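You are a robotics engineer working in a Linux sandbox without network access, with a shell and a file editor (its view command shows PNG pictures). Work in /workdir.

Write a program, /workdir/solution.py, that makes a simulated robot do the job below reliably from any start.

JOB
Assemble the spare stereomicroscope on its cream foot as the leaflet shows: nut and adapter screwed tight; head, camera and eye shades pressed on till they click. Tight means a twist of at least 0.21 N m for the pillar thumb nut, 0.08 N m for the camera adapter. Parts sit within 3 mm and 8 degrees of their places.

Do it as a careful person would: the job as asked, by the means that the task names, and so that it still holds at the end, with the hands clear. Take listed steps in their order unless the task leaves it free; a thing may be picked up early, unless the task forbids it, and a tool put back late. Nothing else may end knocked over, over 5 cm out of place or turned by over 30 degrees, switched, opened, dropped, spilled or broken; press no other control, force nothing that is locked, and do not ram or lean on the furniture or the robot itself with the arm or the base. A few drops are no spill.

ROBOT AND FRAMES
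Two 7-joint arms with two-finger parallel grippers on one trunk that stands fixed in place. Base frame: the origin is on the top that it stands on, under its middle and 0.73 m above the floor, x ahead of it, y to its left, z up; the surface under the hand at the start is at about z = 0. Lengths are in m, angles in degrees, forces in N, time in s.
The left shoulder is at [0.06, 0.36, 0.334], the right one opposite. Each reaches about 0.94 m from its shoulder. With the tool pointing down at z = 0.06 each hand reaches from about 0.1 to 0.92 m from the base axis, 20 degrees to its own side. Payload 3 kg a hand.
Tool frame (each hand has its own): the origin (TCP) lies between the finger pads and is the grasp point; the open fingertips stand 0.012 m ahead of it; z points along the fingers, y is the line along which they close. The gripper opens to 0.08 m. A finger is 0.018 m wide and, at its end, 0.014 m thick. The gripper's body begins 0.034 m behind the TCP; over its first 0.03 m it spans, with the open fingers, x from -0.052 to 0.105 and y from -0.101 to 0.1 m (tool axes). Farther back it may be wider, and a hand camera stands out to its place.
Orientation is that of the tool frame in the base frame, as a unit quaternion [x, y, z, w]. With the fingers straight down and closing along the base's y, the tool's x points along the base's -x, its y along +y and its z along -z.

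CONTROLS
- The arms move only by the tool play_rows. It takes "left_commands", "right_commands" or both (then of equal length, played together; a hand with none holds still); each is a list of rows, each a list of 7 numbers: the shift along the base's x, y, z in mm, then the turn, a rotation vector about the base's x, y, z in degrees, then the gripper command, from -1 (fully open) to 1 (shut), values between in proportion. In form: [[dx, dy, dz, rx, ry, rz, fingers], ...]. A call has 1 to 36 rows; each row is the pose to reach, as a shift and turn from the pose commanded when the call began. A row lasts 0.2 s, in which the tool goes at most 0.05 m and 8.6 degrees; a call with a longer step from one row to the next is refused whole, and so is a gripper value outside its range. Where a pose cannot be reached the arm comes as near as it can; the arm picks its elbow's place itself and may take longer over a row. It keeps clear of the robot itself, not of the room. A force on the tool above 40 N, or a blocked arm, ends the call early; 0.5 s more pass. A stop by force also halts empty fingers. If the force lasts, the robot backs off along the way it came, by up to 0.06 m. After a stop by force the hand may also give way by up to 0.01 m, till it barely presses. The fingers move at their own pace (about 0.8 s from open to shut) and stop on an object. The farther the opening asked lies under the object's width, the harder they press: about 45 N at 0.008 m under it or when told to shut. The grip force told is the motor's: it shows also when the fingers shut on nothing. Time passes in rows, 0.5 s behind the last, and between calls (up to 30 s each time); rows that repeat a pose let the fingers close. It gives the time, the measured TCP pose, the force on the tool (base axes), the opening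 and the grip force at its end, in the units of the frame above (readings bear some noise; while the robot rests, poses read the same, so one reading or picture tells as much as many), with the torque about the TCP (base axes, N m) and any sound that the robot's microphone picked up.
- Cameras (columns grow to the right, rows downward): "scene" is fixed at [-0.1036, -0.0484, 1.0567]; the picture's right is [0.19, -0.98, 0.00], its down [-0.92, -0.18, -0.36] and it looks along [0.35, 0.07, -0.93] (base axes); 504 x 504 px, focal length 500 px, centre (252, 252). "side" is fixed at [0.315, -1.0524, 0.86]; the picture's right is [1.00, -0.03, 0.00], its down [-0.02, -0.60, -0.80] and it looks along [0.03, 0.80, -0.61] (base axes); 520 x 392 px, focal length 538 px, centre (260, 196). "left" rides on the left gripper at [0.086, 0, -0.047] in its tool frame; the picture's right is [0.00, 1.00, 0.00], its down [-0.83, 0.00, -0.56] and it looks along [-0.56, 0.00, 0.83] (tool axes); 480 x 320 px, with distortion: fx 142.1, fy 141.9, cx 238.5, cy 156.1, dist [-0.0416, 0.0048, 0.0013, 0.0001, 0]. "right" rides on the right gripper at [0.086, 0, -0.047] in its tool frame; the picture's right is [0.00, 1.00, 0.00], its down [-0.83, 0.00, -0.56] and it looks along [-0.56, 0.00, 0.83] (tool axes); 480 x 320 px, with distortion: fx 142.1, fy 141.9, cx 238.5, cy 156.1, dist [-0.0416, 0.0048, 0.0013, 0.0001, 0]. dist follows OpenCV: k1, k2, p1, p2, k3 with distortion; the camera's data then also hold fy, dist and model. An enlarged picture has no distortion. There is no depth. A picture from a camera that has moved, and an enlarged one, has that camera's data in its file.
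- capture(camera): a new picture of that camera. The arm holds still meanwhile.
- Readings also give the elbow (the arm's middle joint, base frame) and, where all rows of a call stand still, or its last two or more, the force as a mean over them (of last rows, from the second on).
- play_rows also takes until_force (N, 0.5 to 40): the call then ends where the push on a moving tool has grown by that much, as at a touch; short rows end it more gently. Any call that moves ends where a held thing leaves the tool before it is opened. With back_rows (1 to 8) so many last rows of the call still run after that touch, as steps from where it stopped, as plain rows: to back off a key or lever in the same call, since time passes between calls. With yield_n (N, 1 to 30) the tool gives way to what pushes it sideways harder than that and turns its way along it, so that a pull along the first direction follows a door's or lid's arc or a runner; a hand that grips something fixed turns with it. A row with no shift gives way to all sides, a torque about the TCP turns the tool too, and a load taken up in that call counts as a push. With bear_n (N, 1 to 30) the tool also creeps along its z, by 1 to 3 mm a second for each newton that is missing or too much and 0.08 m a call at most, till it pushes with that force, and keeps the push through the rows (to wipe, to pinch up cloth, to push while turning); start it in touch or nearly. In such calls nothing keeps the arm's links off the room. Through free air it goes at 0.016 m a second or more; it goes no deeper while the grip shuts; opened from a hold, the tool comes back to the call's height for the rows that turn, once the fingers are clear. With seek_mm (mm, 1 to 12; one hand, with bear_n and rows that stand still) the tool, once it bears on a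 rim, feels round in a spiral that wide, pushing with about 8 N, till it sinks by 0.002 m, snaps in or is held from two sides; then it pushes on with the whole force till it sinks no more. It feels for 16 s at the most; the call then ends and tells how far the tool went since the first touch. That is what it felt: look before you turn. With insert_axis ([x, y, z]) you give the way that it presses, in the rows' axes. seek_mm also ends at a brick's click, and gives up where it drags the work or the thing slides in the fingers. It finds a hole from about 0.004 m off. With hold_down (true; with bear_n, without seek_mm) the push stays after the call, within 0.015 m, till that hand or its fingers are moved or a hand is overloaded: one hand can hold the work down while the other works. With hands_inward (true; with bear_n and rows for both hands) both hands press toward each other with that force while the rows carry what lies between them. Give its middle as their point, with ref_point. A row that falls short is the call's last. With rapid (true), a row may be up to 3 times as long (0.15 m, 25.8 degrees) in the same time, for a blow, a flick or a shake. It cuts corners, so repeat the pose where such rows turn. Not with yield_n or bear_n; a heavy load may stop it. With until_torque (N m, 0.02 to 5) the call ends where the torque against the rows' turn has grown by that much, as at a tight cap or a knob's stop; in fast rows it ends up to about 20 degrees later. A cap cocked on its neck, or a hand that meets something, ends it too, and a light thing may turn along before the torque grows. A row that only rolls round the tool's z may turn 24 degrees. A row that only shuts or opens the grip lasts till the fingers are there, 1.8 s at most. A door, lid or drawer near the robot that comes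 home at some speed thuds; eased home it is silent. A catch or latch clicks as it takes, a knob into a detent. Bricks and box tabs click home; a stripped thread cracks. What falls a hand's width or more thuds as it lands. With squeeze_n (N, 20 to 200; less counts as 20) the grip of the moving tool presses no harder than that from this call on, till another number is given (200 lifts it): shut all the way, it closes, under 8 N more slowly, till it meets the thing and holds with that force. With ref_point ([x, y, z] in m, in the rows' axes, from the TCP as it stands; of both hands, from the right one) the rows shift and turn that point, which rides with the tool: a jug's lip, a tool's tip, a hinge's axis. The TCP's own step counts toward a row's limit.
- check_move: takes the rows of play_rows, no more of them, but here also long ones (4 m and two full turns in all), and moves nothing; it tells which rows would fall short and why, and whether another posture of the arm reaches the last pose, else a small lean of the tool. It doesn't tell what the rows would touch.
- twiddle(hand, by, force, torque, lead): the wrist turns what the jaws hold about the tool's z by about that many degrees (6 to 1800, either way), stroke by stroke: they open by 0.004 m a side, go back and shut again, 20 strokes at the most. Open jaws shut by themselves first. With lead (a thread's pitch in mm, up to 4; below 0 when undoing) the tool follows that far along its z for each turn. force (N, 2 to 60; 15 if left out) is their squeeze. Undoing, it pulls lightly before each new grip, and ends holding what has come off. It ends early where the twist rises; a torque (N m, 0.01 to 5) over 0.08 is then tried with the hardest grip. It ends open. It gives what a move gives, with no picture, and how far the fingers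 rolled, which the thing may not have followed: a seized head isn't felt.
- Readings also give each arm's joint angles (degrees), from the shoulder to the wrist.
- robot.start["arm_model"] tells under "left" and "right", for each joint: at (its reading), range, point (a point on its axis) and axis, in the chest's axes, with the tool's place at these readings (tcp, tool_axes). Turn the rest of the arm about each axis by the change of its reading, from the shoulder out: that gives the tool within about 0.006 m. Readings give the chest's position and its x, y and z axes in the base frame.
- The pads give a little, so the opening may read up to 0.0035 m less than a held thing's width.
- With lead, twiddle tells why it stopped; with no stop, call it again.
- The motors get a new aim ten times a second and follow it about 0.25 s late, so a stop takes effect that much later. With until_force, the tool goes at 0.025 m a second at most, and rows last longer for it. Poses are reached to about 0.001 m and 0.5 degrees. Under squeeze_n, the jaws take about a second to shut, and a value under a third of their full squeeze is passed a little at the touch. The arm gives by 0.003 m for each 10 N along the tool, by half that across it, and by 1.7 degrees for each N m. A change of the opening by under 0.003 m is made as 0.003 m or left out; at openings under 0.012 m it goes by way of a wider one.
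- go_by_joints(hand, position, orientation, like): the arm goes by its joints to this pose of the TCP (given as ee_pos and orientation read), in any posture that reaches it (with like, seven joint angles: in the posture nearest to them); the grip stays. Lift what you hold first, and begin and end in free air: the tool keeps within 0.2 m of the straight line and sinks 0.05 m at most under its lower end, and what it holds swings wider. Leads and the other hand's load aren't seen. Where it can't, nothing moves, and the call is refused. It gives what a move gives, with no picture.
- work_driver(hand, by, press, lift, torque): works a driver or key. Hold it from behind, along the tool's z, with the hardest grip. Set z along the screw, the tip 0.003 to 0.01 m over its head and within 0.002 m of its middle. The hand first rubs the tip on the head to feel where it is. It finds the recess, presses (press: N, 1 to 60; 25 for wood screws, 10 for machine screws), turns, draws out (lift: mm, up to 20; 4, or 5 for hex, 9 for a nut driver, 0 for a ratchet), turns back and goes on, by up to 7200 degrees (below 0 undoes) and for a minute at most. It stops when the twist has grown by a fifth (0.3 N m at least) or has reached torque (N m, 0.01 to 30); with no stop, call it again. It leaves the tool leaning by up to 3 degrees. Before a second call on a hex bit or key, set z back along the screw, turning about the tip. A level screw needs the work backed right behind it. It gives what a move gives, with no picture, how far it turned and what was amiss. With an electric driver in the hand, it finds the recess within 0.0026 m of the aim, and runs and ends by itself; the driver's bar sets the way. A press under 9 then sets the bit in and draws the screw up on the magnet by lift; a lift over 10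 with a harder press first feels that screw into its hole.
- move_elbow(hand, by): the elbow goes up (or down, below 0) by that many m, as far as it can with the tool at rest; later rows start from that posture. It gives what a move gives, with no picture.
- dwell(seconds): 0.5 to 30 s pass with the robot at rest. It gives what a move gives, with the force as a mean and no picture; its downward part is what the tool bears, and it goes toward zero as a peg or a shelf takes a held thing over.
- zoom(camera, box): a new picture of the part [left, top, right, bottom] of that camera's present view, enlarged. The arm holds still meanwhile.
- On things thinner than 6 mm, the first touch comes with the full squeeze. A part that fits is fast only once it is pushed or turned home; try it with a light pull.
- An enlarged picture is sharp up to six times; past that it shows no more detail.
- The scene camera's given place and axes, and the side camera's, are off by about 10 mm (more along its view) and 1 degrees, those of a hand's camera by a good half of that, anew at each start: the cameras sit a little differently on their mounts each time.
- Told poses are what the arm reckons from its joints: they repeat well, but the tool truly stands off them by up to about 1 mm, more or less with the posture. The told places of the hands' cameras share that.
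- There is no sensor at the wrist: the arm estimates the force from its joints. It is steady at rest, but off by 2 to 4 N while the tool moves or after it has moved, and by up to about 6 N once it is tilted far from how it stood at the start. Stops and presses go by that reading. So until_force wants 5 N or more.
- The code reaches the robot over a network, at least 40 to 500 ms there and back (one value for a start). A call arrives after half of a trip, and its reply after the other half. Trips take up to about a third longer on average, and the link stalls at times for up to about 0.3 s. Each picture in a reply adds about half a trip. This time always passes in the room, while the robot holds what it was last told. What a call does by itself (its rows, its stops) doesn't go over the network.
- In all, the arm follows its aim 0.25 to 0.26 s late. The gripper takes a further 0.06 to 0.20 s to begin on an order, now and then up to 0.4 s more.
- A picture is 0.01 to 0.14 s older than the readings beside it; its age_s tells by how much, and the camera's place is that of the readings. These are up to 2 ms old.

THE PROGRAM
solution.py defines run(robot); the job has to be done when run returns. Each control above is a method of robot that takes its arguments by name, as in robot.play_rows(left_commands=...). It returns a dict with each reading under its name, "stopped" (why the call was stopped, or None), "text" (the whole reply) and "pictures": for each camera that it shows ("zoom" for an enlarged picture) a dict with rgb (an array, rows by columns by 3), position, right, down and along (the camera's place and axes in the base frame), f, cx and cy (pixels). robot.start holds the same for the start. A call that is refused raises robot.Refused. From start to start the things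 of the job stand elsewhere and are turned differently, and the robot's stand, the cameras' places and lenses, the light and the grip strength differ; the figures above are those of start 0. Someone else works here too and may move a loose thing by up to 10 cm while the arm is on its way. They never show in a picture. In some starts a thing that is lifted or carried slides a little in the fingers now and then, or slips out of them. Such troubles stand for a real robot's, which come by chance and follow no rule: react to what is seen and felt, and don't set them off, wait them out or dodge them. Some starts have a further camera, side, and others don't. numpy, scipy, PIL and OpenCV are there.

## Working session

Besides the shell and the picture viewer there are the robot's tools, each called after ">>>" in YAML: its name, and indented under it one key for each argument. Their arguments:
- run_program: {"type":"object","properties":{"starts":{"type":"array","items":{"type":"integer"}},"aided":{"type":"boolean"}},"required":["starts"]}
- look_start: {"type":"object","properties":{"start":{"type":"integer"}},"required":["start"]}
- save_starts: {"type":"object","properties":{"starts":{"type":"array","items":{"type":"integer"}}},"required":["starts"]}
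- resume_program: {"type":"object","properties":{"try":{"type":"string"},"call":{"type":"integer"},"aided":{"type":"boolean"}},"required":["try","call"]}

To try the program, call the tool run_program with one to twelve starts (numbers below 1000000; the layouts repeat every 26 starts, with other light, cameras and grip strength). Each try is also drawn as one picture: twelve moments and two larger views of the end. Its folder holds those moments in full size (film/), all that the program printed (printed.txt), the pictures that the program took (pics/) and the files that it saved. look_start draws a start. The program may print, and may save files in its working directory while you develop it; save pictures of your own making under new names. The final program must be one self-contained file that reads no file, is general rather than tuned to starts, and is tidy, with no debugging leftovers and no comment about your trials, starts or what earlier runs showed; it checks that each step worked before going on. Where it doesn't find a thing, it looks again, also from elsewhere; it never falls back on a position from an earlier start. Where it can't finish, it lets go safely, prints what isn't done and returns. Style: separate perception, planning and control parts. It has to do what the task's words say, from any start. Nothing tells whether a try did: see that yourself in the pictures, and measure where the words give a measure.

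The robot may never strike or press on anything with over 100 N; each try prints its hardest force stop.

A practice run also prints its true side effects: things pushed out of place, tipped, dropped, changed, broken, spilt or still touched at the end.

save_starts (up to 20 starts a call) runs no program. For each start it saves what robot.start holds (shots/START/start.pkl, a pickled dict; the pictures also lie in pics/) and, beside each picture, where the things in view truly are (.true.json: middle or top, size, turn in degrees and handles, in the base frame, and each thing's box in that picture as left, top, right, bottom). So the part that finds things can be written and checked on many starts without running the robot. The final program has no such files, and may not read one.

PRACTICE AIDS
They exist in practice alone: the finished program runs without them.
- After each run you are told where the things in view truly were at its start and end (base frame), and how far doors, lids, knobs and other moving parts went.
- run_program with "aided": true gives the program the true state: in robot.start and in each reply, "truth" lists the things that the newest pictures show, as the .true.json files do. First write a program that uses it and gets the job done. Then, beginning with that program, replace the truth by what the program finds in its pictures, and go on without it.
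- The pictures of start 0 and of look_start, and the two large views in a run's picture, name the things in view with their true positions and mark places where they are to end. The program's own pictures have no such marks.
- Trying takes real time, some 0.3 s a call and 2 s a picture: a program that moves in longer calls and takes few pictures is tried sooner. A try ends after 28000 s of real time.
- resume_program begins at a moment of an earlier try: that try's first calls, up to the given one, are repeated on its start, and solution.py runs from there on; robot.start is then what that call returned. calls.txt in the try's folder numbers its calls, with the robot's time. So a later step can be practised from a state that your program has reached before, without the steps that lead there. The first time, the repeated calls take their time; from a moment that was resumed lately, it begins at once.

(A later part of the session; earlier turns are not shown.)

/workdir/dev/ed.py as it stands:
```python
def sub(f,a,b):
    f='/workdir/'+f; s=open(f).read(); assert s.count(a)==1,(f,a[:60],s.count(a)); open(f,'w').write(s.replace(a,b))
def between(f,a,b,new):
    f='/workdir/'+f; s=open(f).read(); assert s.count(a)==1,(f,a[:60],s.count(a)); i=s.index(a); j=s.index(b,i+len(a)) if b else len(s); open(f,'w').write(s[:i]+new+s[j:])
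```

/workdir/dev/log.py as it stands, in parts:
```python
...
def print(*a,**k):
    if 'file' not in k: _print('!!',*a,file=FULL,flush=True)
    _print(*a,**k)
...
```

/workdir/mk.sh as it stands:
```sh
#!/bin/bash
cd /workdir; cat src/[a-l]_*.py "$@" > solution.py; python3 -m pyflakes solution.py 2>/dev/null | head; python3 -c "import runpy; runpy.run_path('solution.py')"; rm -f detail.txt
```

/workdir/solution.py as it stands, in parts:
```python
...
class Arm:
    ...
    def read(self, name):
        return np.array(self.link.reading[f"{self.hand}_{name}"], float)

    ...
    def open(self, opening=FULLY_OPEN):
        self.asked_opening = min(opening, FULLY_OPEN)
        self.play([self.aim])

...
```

```bash
cd /workdir && cat src/a_geometry.py src/b_solids.py; sed -n '1,112p;165,205p' src/b_xkit.py
```

```text
import copy
import itertools
from collections import Counter
from contextlib import suppress
from dataclasses import dataclass, field, replace
from functools import cache, cached_property

import cv2
import numpy as np
from scipy.optimize import least_squares
from scipy.spatial import ConvexHull
from scipy.spatial.transform import Rotation

MM = 1e-3
HANDS = ("left", "right")


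class Trouble(Exception):
    """A step did not go as planned; the message says what was seen or felt."""


class Surprise(Trouble):
    """A trouble which shows that the things on the bench are not all where they were thought to be."""


# ======================================================================================
# Geometry: a pose is a 4 x 4 matrix, lengths are in m, angles in degrees
# ======================================================================================

def shift(x=0.0, y=0.0, z=0.0):
    pose = np.eye(4)
    pose[:3, 3] = x, y, z
    return pose


def turn(x=0.0, y=0.0, z=0.0):
    """The pose that only rotates, by the rotation vector (x, y, z)."""
    pose = np.eye(4)
    pose[:3, :3] = cv2.Rodrigues(np.radians([x, y, z], dtype=float))[0]
    return pose


def inverse(pose):
    result = np.eye(4)
    result[:3, :3] = pose[:3, :3].T
    result[:3, 3] = -pose[:3, :3].T @ pose[:3, 3]
    return result


def transform(pose, points):
    return np.asarray(points, float) @ pose[:3, :3].T + pose[:3, 3]


def unit(vectors):
    return vectors / np.maximum(np.linalg.norm(vectors, axis=-1, keepdims=True), 1e-12)


def rotation_between(start, end):
    """The rotation vector, in base axes, that takes one pose's axes to the other's."""
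    return np.degrees(cv2.Rodrigues(end[:3, :3] @ start[:3, :3].T)[0].ravel())


def blend(start, end, share):
    """The pose that lies this share of the straight way from start to end."""
    pose = turn(*share * rotation_between(start, end)) @ start
    pose[:3, 3] = start[:3, 3] + share * (end[:3, 3] - start[:3, 3])
    return pose


def along(pose, way, length):
    return shift(*way * length) @ pose


def gap(a, b):
    return float(np.linalg.norm(a[:3, 3] - b[:3, 3]))


def angle_between(a, b):
    return float(np.degrees(np.arccos(np.clip(unit(a) @ unit(b), -1, 1))))


def heading(pose):
    return float(np.degrees(np.arctan2(pose[1, 0], pose[0, 0])))


def levelled(pose):
    """The pose that stands upright on the table at the same place and heading."""
    return shift(*pose[:2, 3]) @ turn(z=heading(pose))


def wrap(degrees, period=360.0):
    return (degrees + period / 2) % period - period / 2


UP = np.array([0.0, 0.0, 1.0])
FINGERS_DOWN = turn(y=180)

# ======================================================================================
# The kit: solids that describe the parts, for the cameras and for the planner
# ======================================================================================

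QUADRANTS = np.array([(1, 1), (-1, 1), (-1, -1), (1, -1)])


class Solid:
    """A closed profile of (radius, height) corners, swept round z or round a rectangle of half sides `core`.

    Sizes are given in mm; `at` is the solid's pose within its part, and `paint` names its colour.
    """
    CELL = 0.2 * MM

    def __init__(self, paint, *profile, core=(0, 0), at=np.eye(4)):
        self.paint, self.at = paint, at
        self.profile, self.core = np.array(profile) * MM, np.array(core) * MM
        self.radius, self.top = self.profile.max(axis=0)
        self.bottom = self.profile[:, 1].min()
        corners = (self.profile - (0, self.bottom)) / self.CELL + 2
        corners[self.profile[:, 0] == 0, 0] = -2
        section = np.zeros((int(corners[:, 1].max()) + 3, int(corners[:, 0].max()) + 3), np.uint8)
        cv2.fillPoly(section, [np.round(corners).astype(np.int32)], 1)
        self.section = cv2.erode(section, np.ones((3, 3), np.uint8)) > 0

    def rim(self, radius, spacing):
        """Anchors on the core and outward directions of points spaced round the solid."""
        count = int(np.clip(np.pi / 2 * radius / spacing + 0.5, 0 if self.core.any() else 3, 24))
        anchors, angles = [], []
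        for index, quadrant in enumerate(QUADRANTS):
            start, end = quadrant * self.core, QUADRANTS[(index + 1) % 4] * self.core
            steps = int(np.clip(np.abs(end - start).max() / spacing + 0.5, 0, 60))
            anchors += [start] * count + [start + (end - start) * (k + 0.5) / steps for k in range(steps)]
            angles += [index + (k + 0.5) / count for k in range(count)] + [index + 1] * steps
        angles = np.array(angles) * np.pi / 2
        return np.reshape(anchors, (-1, 2)), np.stack([np.cos(angles), np.sin(angles)], axis=1)

    def ring(self, radius, height, spacing):
        anchors, outward = self.rim(radius, spacing)
        zeros = np.zeros((len(anchors), 1))
        return (np.hstack([anchors + radius * outward, zeros + height]),
                np.hstack([-outward[:, 1:], outward[:, :1], zeros]))

    def segments(self):
        return zip(self.profile, np.roll(self.profile, -1, axis=0))

    @property
    def volume(self):
        return sum((np.pi * r ** 2 + 4 * r * self.core.sum() + 4 * self.core.prod()) * (z1 - z0)
                   for (r0, z0), (r1, z1) in self.segments() for r in [(r0 + r1) / 2] if r > 0)

    def edges(self, eye, spacing):
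        """Points on the creases and on the contours seen from `eye`, with their tangents (part frame)."""
        found = [self.ring(radius, height, spacing) for radius, height in self.profile if radius > 0]
        eye = transform(inverse(self.at), eye)
        for (r0, z0), (r1, z1) in self.segments():
            count = int(min(abs(z1 - z0) / spacing, 20))
            if count < 1 or min(r0, r1) == 0:
                continue
            share = (np.arange(count)[:, None] + 0.5) / count
            for quadrant in QUADRANTS:
                toward = eye[:2] - quadrant * self.core
                cosine = (r0 + (eye[2] - z0) * (r1 - r0) / (z1 - z0)) / np.linalg.norm(toward)
                for side in (-1, 1) if abs(cosine) < 1 else ():
                    angle = np.arctan2(toward[1], toward[0]) + side * np.arccos(cosine)
                    outward = np.array([np.cos(angle), np.sin(angle)])
                    if (outward * quadrant > 0).all():
                        a, b = (np.append(quadrant * self.core + r * outward, z) for r, z in ((r0, z0), (r1, z1)))
                        found.append((a + share * (b - a), np.tile(unit(b - a), (count, 1))))
        points, tangents = (np.concatenate(group) for group in zip(*found))
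        return transform(self.at, points), tangents @ self.at[:3, :3].T

    def skin(self, spacing):
        """Points spread over the solid's faces (part frame)."""
        points = []
        for start, end in self.segments():
            count = int(np.linalg.norm(end - start) / spacing) + 1 if max(start[0], end[0]) > 0 else 0
            points += [self.ring(*start + (end - start) * (k + 0.5) / count, spacing)[0] for k in range(count)]
            if start[0] == 0:
                xs, ys = (np.linspace(-half, half, int(2 * half / spacing) + 1) for half in self.core)
                points.append([(x, y, start[1]) for x in xs for y in ys])
        return transform(self.at, np.concatenate(points))

    def corners(self, spacing=4 * MM):
        """Points on all the creases (part frame)."""
        return transform(self.at, np.concatenate([self.ring(r, z, spacing)[0] for r, z in self.profile]))

    def hides(self, points, eye):
        """Which points the solid hides from the eye (part frame)."""
        local = inverse(self.at)
        points, eye = transform(local, points), transform(local, eye)
        rays = eye - points
        rays = np.where(np.abs(rays) < 1e-9, 1e-9, rays)
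        wide = self.core + self.radius
        bounds = (np.array([[*-wide, self.bottom], [*wide, self.top]])[:, None] - points) / rays
        enter, leave = np.maximum(bounds.min(axis=0).max(axis=1), 0), np.minimum(bounds.max(axis=0).min(axis=1), 1)
        crossing = np.flatnonzero(leave > enter)
        shares = enter[crossing, None] + (leave - enter)[crossing, None] * np.linspace(0.02, 0.98, 25)
        probes = points[crossing, None] + shares[..., None] * rays[crossing, None]
        outside = np.maximum(np.abs(probes[..., :2]) - self.core, 0)
        rows = ((probes[..., 2] - self.bottom) / self.CELL + 2.5).astype(int)
        columns = (np.hypot(outside[..., 0], outside[..., 1]) / self.CELL + 2.5).astype(int)
        hidden = np.zeros(len(points), bool)
        hidden[crossing] = self.section[rows.clip(0, len(self.section) - 1),
                                        columns.clip(0, self.section.shape[1] - 1)].any(axis=1)
        return hidden

    def moved(self, pose):
        twin = copy.copy(self)
        twin.at = pose @ self.at
        return twin


def rod(paint, radius, bottom, top, bevel=0.0, hole=0.0, **placing):
    """A full solid with straight sides and, if wanted, a bevel round its top and the mouth of a hole in its bottom."""
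    underside = [(0, bottom + hole), (hole, bottom)] if hole else [(0, bottom)]
    shoulder = [(radius, top - bevel)] if bevel else []
    return Solid(paint, *underside, (radius, bottom), *shoulder, (radius - bevel, top), (0, top), **placing)


def tube(paint, inner, outer, bottom, top, **placing):
    return Solid(paint, (inner, bottom), (outer, bottom), (outer, top), (inner, top), **placing)


def mm(x=0.0, y=0.0, z=0.0):
    return shift(x * MM, y * MM, z * MM)


def placed(solids, pose):
    return [solid.moved(pose) for solid in solids]



# Each paint against the bench's wood, in logarithms: red to green, blue to green, how far these may stray,
# and the least and the greatest brightness.
PAINTS = dict(cream=(-0.21, 0.23, 0.15, -0.3, 3), black=(-0.2, 0.25, 0.32, -3, 0.05),
              metal=(-0.23, 0.29, 0.25, -3, 3), glass=(-0.38, 0.43, 0.3, -3, 3), blue=(-0.55, 0.8, 0.3, -3, 3),
              green=(-0.88, 0, 0.4, -3, 3), red=(0.6, 0.22, 0.45, -3, 3), yellow=(-0.05, -0.2, 0.45, -3, 3))
GROUNDS = dict(wood=(0, 0, 0.1, -0.8, 3), mat=(-0.68, 0.54, 0.1, -0.9, 3), line=(-0.52, 0.46, 0.1, -0.45, 3))


@dataclass(eq=False)
class Grip:
    tool: np.ndarray        # the tool's pose in the part's frame
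    width: float
    cost: float


def grips(width, heights, pitches=(0,), yaws=(0,), at=(0, 0), back=0.0, cost=0.0):
    """Grips across a part. A pitch above 0 leans the hand away from its camera; `back` draws it out a little."""
    return [Grip(mm(*at, height) @ turn(z=yaw) @ turn(y=pitch) @ mm(z=back) @ FINGERS_DOWN, width * MM,
                 cost + abs(pitch) / 20 + 0.3 * rank)
            for rank, height in enumerate(heights) for pitch in pitches for yaw in yaws]


@dataclass(eq=False)
class Kind:
    """A sort of part. Its frame stands under the hole or shank by which it is fitted, with z as in the assembly."""
    name: str
    solids: list
    grips: list = field(default_factory=list)
    period: float = 0.0     # the least turn about z that makes no difference; 0 for a round part
    lies: bool = False      # whether it is laid out on its side
    reversible: bool = False

    def turns(self, step=15):
        """The turns about z, at least `step` apart, that make no difference."""
        return [turn(z=angle) for angle in np.arange(0, 360, self.period or step)]

    @cached_property
    def hull(self):
        return np.concatenate([solid.corners() for solid in self.solids])

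    @cached_property
    def outline(self):
        """A few of the hull's points, spread over it."""
        corners = self.hull[ConvexHull(self.hull).vertices]
        return corners[::len(corners) // 40 + 1]

    @cached_property
    def centre(self):
        return (self.hull.min(axis=0) + self.hull.max(axis=0)) / 2

    @cached_property
    def radius(self):
        return np.linalg.norm(self.hull - self.centre, axis=1).max()

    @cached_property
    def grain(self):
        return np.clip(self.radius / 18, 1.6 * MM, 5 * MM)

    @cached_property
    def skin(self):
        """Points spread over the faces, and the number of each one's paint."""
        patches = [solid.skin(self.grain) for solid in self.solids]
        paints = [list(PAINTS).index(solid.paint) for solid in self.solids]
        return np.concatenate(patches), np.repeat(paints, [len(patch) for patch in patches])

    @cached_property
    def mass_centre(self):
        return np.average([solid.skin(self.grain).mean(axis=0) for solid in self.solids], axis=0,
                          weights=[solid.volume for solid in self.solids])

    @cached_property
    def rests(self):
        """The ways in which the part can stay on a table, with its centre over the origin; the most upright first."""
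        faces = ConvexHull(self.hull - self.mass_centre).equations
        footings = -faces[:, None, :3] * faces[:, None, 3:]
        if self.period:
            leans = np.cross(faces[:, None, :3], np.vstack([np.eye(3), -np.eye(3)]))
            footings = footings + 0.04 * faces[:, None, 3:] * leans
        stable = (footings @ faces[:, :3].T + faces[:, 3]).max(axis=(1, 2)) < 0.02 * MM
        downs = [-UP]
        for down in faces[stable][np.argsort(-faces[stable, 3]), :3]:
            down = down if self.period else np.array([-np.hypot(*down[:2]), 0, down[2]])
            twins = [down * (side, side, end) for side in ((1, -1) if self.period == 180 else (1,))
                     for end in ((1, -1) if self.reversible else (1,))]
            if all(angle_between(twin, other) > 20 for other in downs for twin in twins):
                downs.append(down)
        tilts = [turn(*unit(np.cross(down, -UP) + (0, 1e-9, 0)) * angle_between(down, -UP))
                 for down in sorted(downs, key=lambda down: down[2])]
        return [shift(*-transform(t, self.centre)[:2], -transform(t, self.hull)[:, 2].min()) @ t for t in tilts]

    @property
    def usual_rest(self):
        return self.rests[1 if self.lies else 0]

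    def leanings(self, rest):
        """A rest, and the poses tilted over each side of it from which the part surely falls back to it."""
        poses, hull = [rest], transform(rest, self.hull)
        for axis in np.vstack([np.eye(3)[:2], -np.eye(3)[:2]]):
            tilts = [turn(*axis * angle) for angle in range(0, 56, 2)]
            heights = [transform(t @ rest, self.mass_centre)[2] - transform(t, hull)[:, 2].min() for t in tilts]
            safe = int(0.6 * np.append(np.diff(heights) > 0, False).argmin())
            pivot = hull[transform(tilts[safe], hull)[:, 2].argmin()]
            poses += [shift(*pivot[:2]) @ tilts[safe] @ shift(*-pivot) @ rest] if safe > 3 else []
        return poses


LEANS = (0, 15, -15, 30, -25, 42, 51)
TUBES = [mm(side * 30, -19.4, 42) @ turn(x=30) for side in (1, -1)]
AXLES = [mm(z=26) @ turn(y=side * 90) for side in (1, -1)]

    rod("metal", 10, 0, 19.3), rod("black", 14.3, 19.3, 41.2), tube("cream", 13.8, 14.4, 20.7, 22.8),
    rod("black", 12, 41.2, 49, bevel=1.2), rod("glass", 9, 49, 49.1)], grips(28, (37,), LEANS))
SHADE = Kind("eye shade", [Solid("green", (12.3, 0), (15.6, 0), (15.6, 8.2), (18, 17.2), (15.4, 17.2), (12.3, 8.2))],
             grips(36, (16,), LEANS))


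@dataclass(eq=False)
class Step:
    """How one part is fitted. Heights are in mm above its seat."""
    kind: Kind
    parent: Kind            # the part that takes it
    seat: np.ndarray        # its pose in the parent's frame
    entry: float            # the height at which it first meets its parent
    action: str = "set"     # set, slide, press or screw
    stop: float = 0.0       # the height down to which a light push has to bring it
    effort: float = 0.0     # the hardest push in N, or the twist in N m
    pitch: float = 0.0      # of a thread, in mm
    which: int = 0          # of two parents of one kind


LEAFLET = [
    Step(DISC, FOOT, mm(0, -27, 16), 4, stop=2),
    *(Step(CLIP, FOOT, mm(side * 50, -19, 19.5) @ turn(z=90 + side * 90), 12, stop=2) for side in (1, -1)),
    Step(COLLAR, FOOT, mm(0, 57, 66), 86, "slide", 28),
    Step(FOCUS_ARM, FOOT, mm(0, 57, 90), 62, stop=4),
    Step(NUT, FOCUS_ARM, mm(z=48), 14, "screw", 7.8, effort=0.36, pitch=1.25),
    *(Step(WHEEL, FOCUS_ARM, axle @ mm(z=23), 15) for axle in AXLES),
    Step(LIGHT, FOCUS_ARM, mm(0, -84, 12.3), 22, stop=4),
    Step(OBJECTIVE, LIGHT, mm(z=-8), 43, stop=4),
    Step(ZOOM_RING, OBJECTIVE, mm(z=54), 34, stop=4),
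    Step(HEAD, OBJECTIVE, mm(z=74), 14, "press", 5, effort=32),
    Step(ADAPTER, HEAD, mm(0, 12.1, 40.3), 11.4, "screw", 2.7, effort=0.22, pitch=1.0),
    Step(CAMERA, ADAPTER, mm(z=31.7), 10, "press", 6.5, effort=30),
    *(Step(EYEPIECE, HEAD, pose @ mm(z=4.5), 20, stop=1) for pose in TUBES),
    *(Step(SHADE, EYEPIECE, mm(z=41.2), 8, "press", 2, effort=22, which=which) for which in (0, 1))]

HEAD_STEP = next(step for step in LEAFLET if step.kind is HEAD)

SCREWING_GRIPS = {NUT: grips(31, (16.5,))[0], ADAPTER: grips(28.5, (27,))[0]}
STEADYING_GRIPS = [grip for side in (1, -1) for pitch in (-90, -80, -70, -60)
                   for grip in grips(58, (25,), (pitch,), (90 + side * 90,), (side * 38, 0), cost=pitch / 10 + 4.5)]
```

```bash
cd /workdir && cat src/h_eyes.py src/j_observer.py
```

```text
# ======================================================================================
# Perception: the hand cameras
# ======================================================================================

PALM = rod("robot", 1, -100, -34, core=(29, 100))
PAD = rod("robot", 1, -11, 12.5, core=(9, 6.3))
KNUCKLE = rod("robot", 1, -36, -9, core=(10, 13))


def hand_solids(opening):
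    return [PALM] + [solid.moved(shift(y=side * (opening / 2 + offset)))
                     for side in (1, -1) for solid, offset in ((PAD, 7 * MM), (KNUCKLE, 20 * MM))]


@dataclass
class Sheet:
    """A stitched picture of the table, the camera's pose as it was told, and what of the robot was in the way."""
    picture: dict
    told: np.ndarray
    cover: list


@dataclass
class Sighting:
    """The camera's pose as it was told, the foot's pose in the camera's frame, and how much that counts."""
    told: np.ndarray
    seen: np.ndarray
    weight: np.ndarray


class HandCamera:
    """Takes enlarged pictures, and corrects the pose that is told with them by what calibration found."""
    POSE_SPREAD = np.array([0.3 * MM] * 3 + [np.radians(0.08)] * 3)
    MOUNT_SPREAD = np.array([6 * MM, 6 * MM, 10 * MM] + [np.radians(0.8)] * 3)

    def __init__(self, arm):
        self.arm = arm
        self.lens = arm.link.robot.start["pictures"][arm.hand]
        self.told_mounts = [inverse(arm.pose) @ camera_pose(self.lens)]
        self.size = np.array(self.lens["rgb"].shape[1::-1])
        self.correction, self.wood = np.eye(4), None

    @property
    def mount(self):
        """The camera's pose in the tool frame."""
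        first = self.told_mounts[0]
        return nudged(first, np.mean([twist_between(first, m) for m in self.told_mounts], axis=0)) @ self.correction

    def pixels_of(self, points):
        """Where points fall in the camera's present, distorted picture, and how far ahead of it they lie."""
        local = transform(inverse(self.arm.pose @ self.mount), points)
        flat = local[..., :2] / np.maximum(local[..., 2:], 1e-3)
        square = np.minimum((flat ** 2).sum(axis=-1, keepdims=True), 4.0)
        bend = 1 + self.lens["dist"][0] * square + self.lens["dist"][1] * square ** 2
        return (self.lens["cx"], self.lens["cy"]) + self.lens["f"] * bend * flat, local[..., 2]

    def box_at(self, middle, share):
        """The box round a pixel that takes this share of the picture's width."""
        half = np.clip(share, 1 / 6, 1) * self.size / 2
        middle = np.clip(middle, half, self.size - half)
        return [int(round(edge)) for edge in (*middle - half, *middle + half)]

    def box_round(self, point, radius):
        middle, depth = self.pixels_of(point)
        distance = np.linalg.norm(point - (self.arm.pose @ self.mount)[:3, 3])
        return self.box_at(middle, 2 * radius * self.lens["f"] * distance / max(depth, 0.01) ** 2 / self.size[1])

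    def zoom(self, box):
        picture = self.arm.link.call("zoom", camera=self.arm.hand, box=box)["pictures"]["zoom"]
        self.told_mounts.append(inverse(self.arm.pose) @ camera_pose(picture))
        return picture

    def scan(self, low, high, cover):
        """A sheet of a rectangle of the table, as far as the camera sees it past the fingers."""
        spots = np.array([(x, y, 0) for x in np.arange(low[0], high[0], 0.02) for y in np.arange(low[1], high[1], 0.02)])
        pixels, depths = self.pixels_of(spots)
        pixels = pixels[(depths > 0) & ((pixels > 0) & (pixels < self.size * (1, 0.64))).all(axis=1)]
        share = 0.27
        stride = 0.92 * share * self.size
        cells, counts = np.unique((pixels - pixels.min(axis=0)) // stride, axis=0, return_counts=True)
        tiles = [self.zoom(self.box_at(pixels.min(axis=0) + (cell + 0.5) * stride, share)) for cell in cells[counts > 12]]
        picture = stitched(tiles, low, high)
        self.wood = wood_tone(picture)
        return Sheet(picture, camera_pose(tiles[0]), cover + placed(hand_solids(self.arm.opening), self.arm.pose))

    def overview(self, sheet):
        pose = sheet.told @ self.correction @ inverse(sheet.told) @ camera_pose(sheet.picture)
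        return View(sheet.picture, pose, sheet.cover, wood_tone(sheet.picture))

    def look(self, point, radius):
        picture = self.zoom(self.box_round(point, radius))
        view = View(picture, camera_pose(picture) @ self.correction, wood=self.wood)
        return view.behind(placed(hand_solids(self.arm.opening), self.tool_in(view)))

    def tool_in(self, view):
        return view.pose @ inverse(self.mount)

    def aimed(self, point, distance, bearing, slant, lean):
        """The tool pose from which the camera sees a point from `slant` off the vertical, with the tool at `lean`."""
        pose = turn(z=bearing) @ turn(y=-lean) @ FINGERS_DOWN
        back = (turn(z=bearing) @ turn(y=-slant))[:3, 2]
        pose[:3, 3] = point + distance * back - (pose @ self.mount)[:3, 3]
        return pose

    def calibrate(self, sightings, foot):
        """Finds the correction under which all the sightings put the foot in one place on the table.
        Returns how far the worst of them stays beside that place."""
        def unpack(x):
            return nudged(np.eye(4), x[:6]), foot.pose @ shift(*x[6:8]) @ turn(z=np.degrees(x[8]))

        def misses(x):
            correction, place = unpack(x)
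            return np.concatenate([s.weight @ twist_between(s.told @ correction @ s.seen, place) for s in sightings]
                                  + [x[:6] / self.MOUNT_SPREAD])

        self.correction, foot.pose = unpack(least_squares(misses, np.zeros(9), loss="soft_l1", x_scale=0.01).x)
        return max(gap(levelled(s.told @ self.correction @ s.seen), foot.pose) for s in sightings)

    def sighting(self, view, fit):
        spread = np.linalg.inv(fit.information + np.eye(6)) + np.diag(self.POSE_SPREAD ** 2)
        return Sighting(view.pose @ inverse(self.correction), inverse(view.pose) @ fit.pose,
                        np.linalg.cholesky(np.linalg.inv(spread)).T)

# ======================================================================================
# Perception: keeping the model of the bench up to date
# ======================================================================================

class Observer:
    """Measures single parts from close by."""

    def __init__(self, mover):
        self.mover, self.bench = mover, mover.bench
        self.cameras = {hand: HandCamera(arm) for hand, arm in mover.arms.items()}

    def look(self, hand, point, radius):
        """A view of the surroundings of a point. Where the hand holds something, that is measured too."""
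        view, load = self.cameras[hand].look(point, radius), self.mover.loads[hand]
        if self.mover.steadying:
            arm = self.mover.arms[self.mover.steadying]
            view = view.behind(placed(hand_solids(arm.opening), arm.pose))
        if load:
            self.find_load(view, load, self.cameras[hand].tool_in(view))
            view = view.behind(load.part.solids)
        return view

    def find_load(self, view, load, tool):
        """A held part is where it was gripped, unless the view shows better that it slid between the pads."""
        part = Part(load.part.kind, tool @ load.in_tool)
        steady = relocate([view], part, (0.5, 0.7, 0.5, 0.3, 0.7, 0.3), tool)
        slid = relocate([view], part, (3, 0.7, 3, 0.5, 6, 0.5), tool, 0.012, range(-24, 25, 6), ((0, 0, 1), (1, 0, 0)))
        load.part.pose = (slid if slid.support > steady.support + 0.05 else steady).pose
        load.in_tool = inverse(tool) @ load.part.pose

    def among_others(self, views, parts):
        """The views with every other part nearby as cover."""
        cover = [solid for other in self.bench.parts() for solid in other.solids
                 if other not in parts and np.linalg.norm(other.centre - parts[0].centre) < 0.16 + other.kind.radius]
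        return [view.behind(cover) for view in views]

    def bears_out(self, view, part):
        return convincing(relocate([view], part, (0.7, 0.7, 0.7, 0.3, 0.3, 0.7)).support, view.colour_match(part))

    def find_loose(self, views, part, reach):
        """Finds a part on the table near where it was; raises Trouble if the newest view does not show it."""
        views = self.among_others(views, [part])
        swings = range(-12, 13, 4) if part.kind.period or abs(part.pose[2, 2]) < 0.9 else (0,)
        part.pose = relocate(views, part, (4, 4, 0.4, 0.2, 0.2, 4), None, reach, swings).pose
        if not self.bears_out(views[-1], part):
            self.bench.forget(part)
            raise Surprise(f"the {part.kind.name} is not where it was")

    def examine(self, part, reach):
        """Goes round a part that has turned up in a new place, to tell how it rests. Forgets it if it is not there."""
        views, distance = [], 0.12 + 1.3 * part.kind.radius
        hands = [hand for hand in HANDS[::1 if part.centre[1] > 0 else -1] if not self.mover.loads[hand]]
        for hand in hands:
            for bearing in (-120, 0, 120) if len(views) < 2 else ():
                if self.mover.visit(hand, [self.cameras[hand].aimed(part.centre, distance + more, bearing + aside, *tilts)
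                                           for more, tilts in ((0, (45, 12)), (0.06, (30, 0))) for aside in (0, -25, 25)]):
                    views.append(self.look(hand, part.centre, part.kind.radius + 0.025))
        if views:
            part.pose = identify(self.among_others(views, [part]), part.kind, part.centre[:2], reach)
            if part.pose is None:
                self.bench.forget(part)

    def find_assembly(self, view):
        """The foot, with what sits firmly on it, is where it was, unless the view shows better that it was pushed."""
        self.bench.reseat()
        foot, firm = self.bench.foot, self.bench.fitted[:LEAFLET.index(HEAD_STEP) + 1]
        views, whole = self.among_others([view], firm), joined(firm, foot.pose)
        steady = relocate(views, whole, (1, 1, 0.3, 0.1, 0.1, 0.2), whole.pose)
        if steady.count < 60:
            return
        pushed = relocate(views, whole, (3, 3, 0.3, 0.1, 0.1, 2), whole.pose, 0.008, (-3, 0, 3))
        fit = pushed if pushed.support > steady.support + 0.08 else steady
        if fit.support < 0.2:
            raise Surprise("the microscope is not where it was")
        foot.pose = levelled(fit.pose)
        self.bench.reseat()

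    def find_fitted(self, views, part, roughly):
        """Finds a fitted part within its play, and moves the parts fitted after it along. The head is taken to have
        turned far only if the views show that better."""
        play = 0.5 + 1.5 * self.bench.level(part.kind)
        tilt = 1.0 if part.kind is EYEPIECE else 0.25
        doubt = (min(play, 2), min(play, 2), 0.5, tilt, tilt, 2 if part.kind.period else 0.01)
        views, reach = self.among_others(views, [part]), play * MM if roughly and play > 2 else 0
        fit = relocate(views, part, doubt, part.pose, reach)
        if part.kind is HEAD and roughly:
            turned = relocate(views, part, doubt, part.pose, reach, range(-24, 25, 4))
            fit = turned if turned.evidence > fit.evidence + 5 else fit
        self.bench.move_from(part, fit.pose @ inverse(part.pose))
        if part.kind is HEAD:
            self.bench.head_turn = wrap(heading(part.pose) - heading(self.bench.foot.pose))

    def find_seat(self, views, step, roughly):
        """Finds the part that takes this step's part, by way of the head if that carries it."""
        if self.bench.level(step.parent) > self.bench.level(HEAD):
            self.find_fitted(views, self.bench.find(HEAD), roughly)
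            roughly = False
        self.find_fitted(views, self.bench.parent(step), roughly)

    def head_offset(self):
        """Goes to look at the microscope with each hand. Returns the head's pose relative to its place over the foot."""
        foot, head, offsets = self.bench.foot, self.bench.find(HEAD), []
        for (hand, camera), side in zip(self.cameras.items(), (-90, 90)):
            if self.mover.visit(hand, [camera.aimed(head.centre, 0.22, side + aside, 22, 0) for aside in (0, -30, 30, -60, 60)]):
                view = self.look(hand, head.centre - 0.06 * UP, 0.13)
                self.find_assembly(view)
                foot.pose = levelled(relocate(self.among_others([view], [foot]), foot, (2, 2, 0.2, 0.03, 0.03, 1), foot.pose).pose)
                self.bench.reseat()
                self.find_fitted([view], head, True)
                offsets.append(twist_between(self.bench.seat(HEAD_STEP), head.pose))
        if not offsets:
            raise Trouble("no hand can get a view of the head")
        return levelled(nudged(np.eye(4), np.mean(offsets, axis=0)))

    def find_on_seat(self, view, step):
        """Finds this step's part on its seat or on the way in; raises Trouble if the view does not show it there."""
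        part = self.bench.perched = self.bench.perched or Part(step.kind, self.bench.seat(step))
        if step.kind is not HEAD:
            self.find_seat([view], step, True)
        seat = self.bench.seat(step)
        view, = self.among_others([view], [part])
        swings = range(-40, 41, 5) if step.kind in (CLIP, HEAD) else (0,)
        poses = [seat @ mm(z=height) @ turn(z=swing) for height in range(0, int(step.entry) + 4, 2) for swing in swings]
        part.pose = search(view, step.kind.solids, poses, 1.5 * MM, seat[:3, :2].T).pose
        part.pose = relocate([view], part, (0.8, 0.8, 3, 1.5, 1.5, 3 if step.kind.period else 0.01), part.pose).pose
        if not self.bears_out(view, part):
            self.bench.perched = None
            raise Surprise(f"the {step.kind.name} is not to be seen on its seat")


# From where the table is scanned: the hand, its camera's place, the tool's lean and two corners of what it covers.
STATIONS = (("left", (0.36, 0.36, 0.55), -13, (0.0, 0.0), (0.85, 0.85)),
            ("left", (0.26, 0.14, 0.55), -16, (-0.08, -0.25), (0.7, 0.6)),
            ("right", (0.36, -0.36, 0.55), -13, (0.0, -0.62), (0.85, 0.1)),
            ("right", (0.26, -0.12, 0.55), -16, (-0.08, -0.55), (0.7, 0.3)))
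OTHER_PLACES = ((0, 0, 0), (0.12, -0.05, 0), (-0.03, -0.1, 0.03))

# From where the foot is seen for calibration: bearing, slant, the tool's lean and distance.
FOOT_VIEWS = ((0, 25, 0, 0.28), (-70, 45, 5, 0.27), (-140, 25, 0, 0.28),
              (180, 40, 15, 0.25), (140, 25, 0, 0.22), (70, 45, 5, 0.27))


def walls(low, high):
    """The walls behind and left of the top. What lies right of the part that was seen is taken to be in use, and
    no arm is to reach round the back of the camera's pole."""
    back, left = np.subtract(high, 8 * MM)
    return [box((back, -2, 0), (2, 2, 2)), box((-1, left, 0), (2, 2, 2)),
            box((-1, -0.01, 0), (-0.15, 0.01, 2)), box((-0.15, -0.01, 0), (-0.05, 0.01, 0.5)),
            box((-1, -2, 0), (2, low[1], 0.3 if low[1] < -0.59 else 2))]


def unseen(height):
    return box((0.12, -1, 0), (1, 1, height))


class Surveyor:
    """Finds out what is on the bench, at first and whenever a part has gone astray."""

    def __init__(self, mover, observer):
        self.mover, self.bench, self.observer, self.cameras = mover, mover.bench, observer, observer.cameras
        self.top = None

    def scan(self, stations=STATIONS, offset=(0, 0, 0)):
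        """Pairs of a hand and its sheet, one for each station that an empty hand can reach."""
        sheets = []
        for hand, eye, lean, low, high in stations:
            camera = self.cameras[hand]
            if not self.mover.loads[hand] and self.mover.visit(hand, [camera.aimed(np.add(eye, offset), 0, 0, 0, lean)]):
                links = [solid for arm in self.mover.arms.values() for solid in arm_solids(arm.kinematics, arm.posture)]
                sheets.append((hand, camera.scan(low, high, [link for link in links if link.at[2, 3] < eye[2] - 0.1])))
        return sheets

    def overviews(self, sheets):
        return [self.cameras[hand].overview(sheet) for hand, sheet in sheets]

    def find_easel(self, views, spot, reach, turns):
        finder = Finder(views, [Part(STAND, np.eye(4))] + self.bench.fitted, self.top)
        merit, pose = finder.locate(EASEL, np.eye(4), spot, reach, turns)
        if merit > 0:
            self.bench.fixtures[1:] = [Part(EASEL, pose)]

    def find_foot(self, views):
        """The foot in the view that shows it best, or None. Before calibration the views do not agree."""
        found = [candidate for view in views for finder in [Finder([view], self.bench.fixtures, self.top)]
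                 for spot, radius in finder.blobs() for candidate in finder.candidates([FOOT], spot, radius, False)
                 if finder.in_sight(candidate[1])]
        return max(found, key=lambda candidate: candidate[0], default=(0, None))[1]

    def follow_microscope(self, views, least):
        """Looks for the foot, with all that is on it, within a shove of where it was. Tells whether it has moved by
        more than `least`."""
        self.bench.reseat()
        foot = self.bench.foot
        whole, turns = joined(self.bench.fitted, foot.pose), heading(foot.pose) + np.arange(-42, 43, 7)
        merit, pose = Finder(views, self.bench.fixtures, self.top).locate(whole.kind, np.eye(4), foot.pose[:2, 3], 0.12, turns)
        change = levelled(pose) @ inverse(foot.pose)
        moved = merit > 0.15 and max(gap(change @ corner, corner) for corner in (foot.pose @ mm(y=y) for y in (-80, 80))) > least
        if moved:
            self.bench.move_from(foot, change)
        return moved

    def sight_foot(self, hand, bearing, slant, lean, distance, roughly):
        """The view and the fit of the foot from one side; None if the hand cannot get there."""
        camera, foot = self.cameras[hand], self.bench.foot
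        if not self.mover.visit(hand, [camera.aimed(foot.centre - 0.03 * UP, distance + more, bearing + aside, slant, lean)
                                       for more in (0, 0.05) for aside in (0, -20, 20)]):
            return None
        view = camera.look(foot.centre - 0.02 * UP, 0.12)
        depths, swings = (range(-18, 19, 9), range(-4, 5, 2)) if roughly else ((-6, 0, 6), (0,))
        poses = [along(foot.pose @ turn(z=swing), view.pose[:3, 2], depth * MM) for depth in depths for swing in swings]
        fit = refine([view], FOOT.solids, search(view, FOOT.solids, poses, 0.025).pose, (8, 8, 15, 2, 2, 2))
        return view, refine([view], FOOT.solids, fit.pose, (8, 8, 15, 2, 2, 2))

    def calibrate(self, hand):
        """Calibrates a camera on the foot. Tells whether the foot stayed in one place meanwhile."""
        camera, sightings = self.cameras[hand], []
        for side in FOOT_VIEWS:
            view, fit = self.sight_foot(hand, *side, not sightings) or (None, None)
            if fit and fit.support > 0.3:
                sightings.append(camera.sighting(view, fit))
                if camera.calibrate(sightings, self.bench.foot) > 5 * MM:
                    camera.calibrate(sightings[-1:], self.bench.foot)
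                    return False
            elif fit and self.follow_microscope(self.overviews(self.scan([STATIONS[1 + 2 * HANDS.index(hand)]])), 0.02):
                return False
        if len(sightings) < 3:
            raise Trouble(f"the {hand} camera did not see the foot from enough sides")
        return True

    def first_look(self):
        """Scans the table till the foot is found. Where no wall has been seen yet, the arms go no farther out than
        they stood. Returns the sheets and the foot."""
        low, high = self.mover.room_taken()
        sheets, views = [], []
        for offset in OTHER_PLACES:
            for station in STATIONS:
                self.bench.room = [unseen(0.3)] + walls(low, np.maximum(high, (0.7, 0)))
                for hand, sheet in self.scan([station], offset):
                    sheets.append((hand, sheet))
                    views.append(self.cameras[hand].overview(sheet))
                    self.top = bench_top(views)
                    low, high = np.minimum(low, self.top[0]), np.maximum(high, self.top[1])
            if views:
                self.find_easel(views, (self.top[1, 0] - 0.21, 0.05), 0.3, np.arange(-24, 25, 6))
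                foot = self.find_foot(views)
                if foot:
                    return sheets, foot
        raise Trouble("the microscope's foot is not to be seen")

    def explore(self):
        """Finds the walls, the leaflet and the foot, calibrates the cameras on the foot, and finds the parts."""
        self.bench.fitted = []
        sheets, foot = self.first_look()
        self.bench.fitted, first_place = [foot], foot.pose
        self.bench.room = [unseen(0.14)] + walls(*self.top)
        for hand in reversed(HANDS):
            if not any(self.calibrate(hand) for _ in range(4)):
                raise Trouble("the microscope's foot does not stay in one place")
        views = self.overviews(self.scan() if gap(foot.pose, first_place) > 0.025 else sheets)
        self.top = bench_top(views)
        for easel in self.bench.fixtures[1:]:
            self.find_easel(views, easel.pose[:2, 3], 0.05, heading(easel.pose) + np.arange(-8, 9, 4))
        self.bench.room = walls(*self.top)
        self.bench.loose = Finder(views, self.bench.parts(), self.top).gather(self.missing())

    def missing(self):
        """The kinds of the parts whose places are not known."""
        known = Counter(part.kind for part in self.bench.parts() + [load.part for load in self.mover.loads.values() if load])
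        return list((Counter(step.kind for step in LEAFLET) - known).elements())

    def update(self, views):
        """Forgets the parts that the views show to be gone, and looks for all that are missing."""
        finder = Finder(views, self.bench.fixtures + self.bench.fitted, self.top)
        self.bench.loose = [part for part in self.bench.loose if not finder.in_sight(part) or finder.confirms(part)]
        finder.note(self.bench.loose)
        found = finder.gather(self.missing(), any_rest=True)
        self.bench.loose += found
        for part in found:
            self.observer.examine(part, 0.012)
        for kind in self.missing():
            for spot in finder.leftovers(kind)[:3]:
                if kind in self.missing():
                    self.bench.loose.append(Part(kind, shift(*spot) @ kind.usual_rest))
                    self.observer.examine(self.bench.loose[-1], 0.025)

    def review(self, kind):
        """Scans the table again, and then from other places, till there is a part of this kind to go on with."""
        for offset in OTHER_PLACES:
            views = self.overviews(self.scan(offset=offset))
            if views:
                self.follow_microscope(views, 6 * MM)
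                self.update(views)
            if kind not in self.missing() or any(part.kind is kind for part in self.bench.loose):
                return
        raise Trouble(f"the {kind.name} is not to be seen anywhere")
```

```bash
cd /workdir && cat > dev/t_x.py <<'E'
exec(open('dev/ed.py').read())
sub('src/a_geometry.py','import copy\n','''"""Assembles the stereomicroscope on its foot, in the leaflet's order.

Perception fits solid models of the parts to the hand cameras' pictures. Planning chooses hands, grips and routes
among what was found. Control plays them, and checks each step by look, feel and sound before the job goes on.
"""
import copy
''')
E
python3 dev/t_x.py; ./mk.sh; python3 - <<'E'
import ast,re
s=open('/workdir/solution.py').read(); t=ast.parse(s)
names=[]
for n in ast.walk(t):
    if isinstance(n,(ast.FunctionDef,ast.ClassDef)): names.append(n.name)
for n in t.body+[m for c in t.body if isinstance(c,ast.ClassDef) for m in c.body]:
    if isinstance(n,ast.Assign):
        for x in n.targets: names+=[y.id for y in ast.walk(x) if isinstance(y,ast.Name)]
    if isinstance(n,ast.AnnAssign): names.append(n.target.id)
print([n for n in set(names) if len(re.findall(r'\b'+n+r'\b',s))<2])
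L=s.split('\n'); print(len(L),[(i+1,len(l)) for i,l in enumerate(L) if len(l)>124]); print(sum(len(l)>120 for l in L))
print([i for i in range(len(L)-3) if L[i]==L[i+1]==L[i+2]==''])
E
./mk.sh dev/log.py
```

```text
[]
2734 [(378, 125), (739, 129), (1006, 126), (1229, 128), (1541, 125), (1716, 130), (2087, 129), (2090, 131), (2178, 127), (2180, 129), (2251, 125), (2527, 127), (2699, 128)]
36
[232]
```

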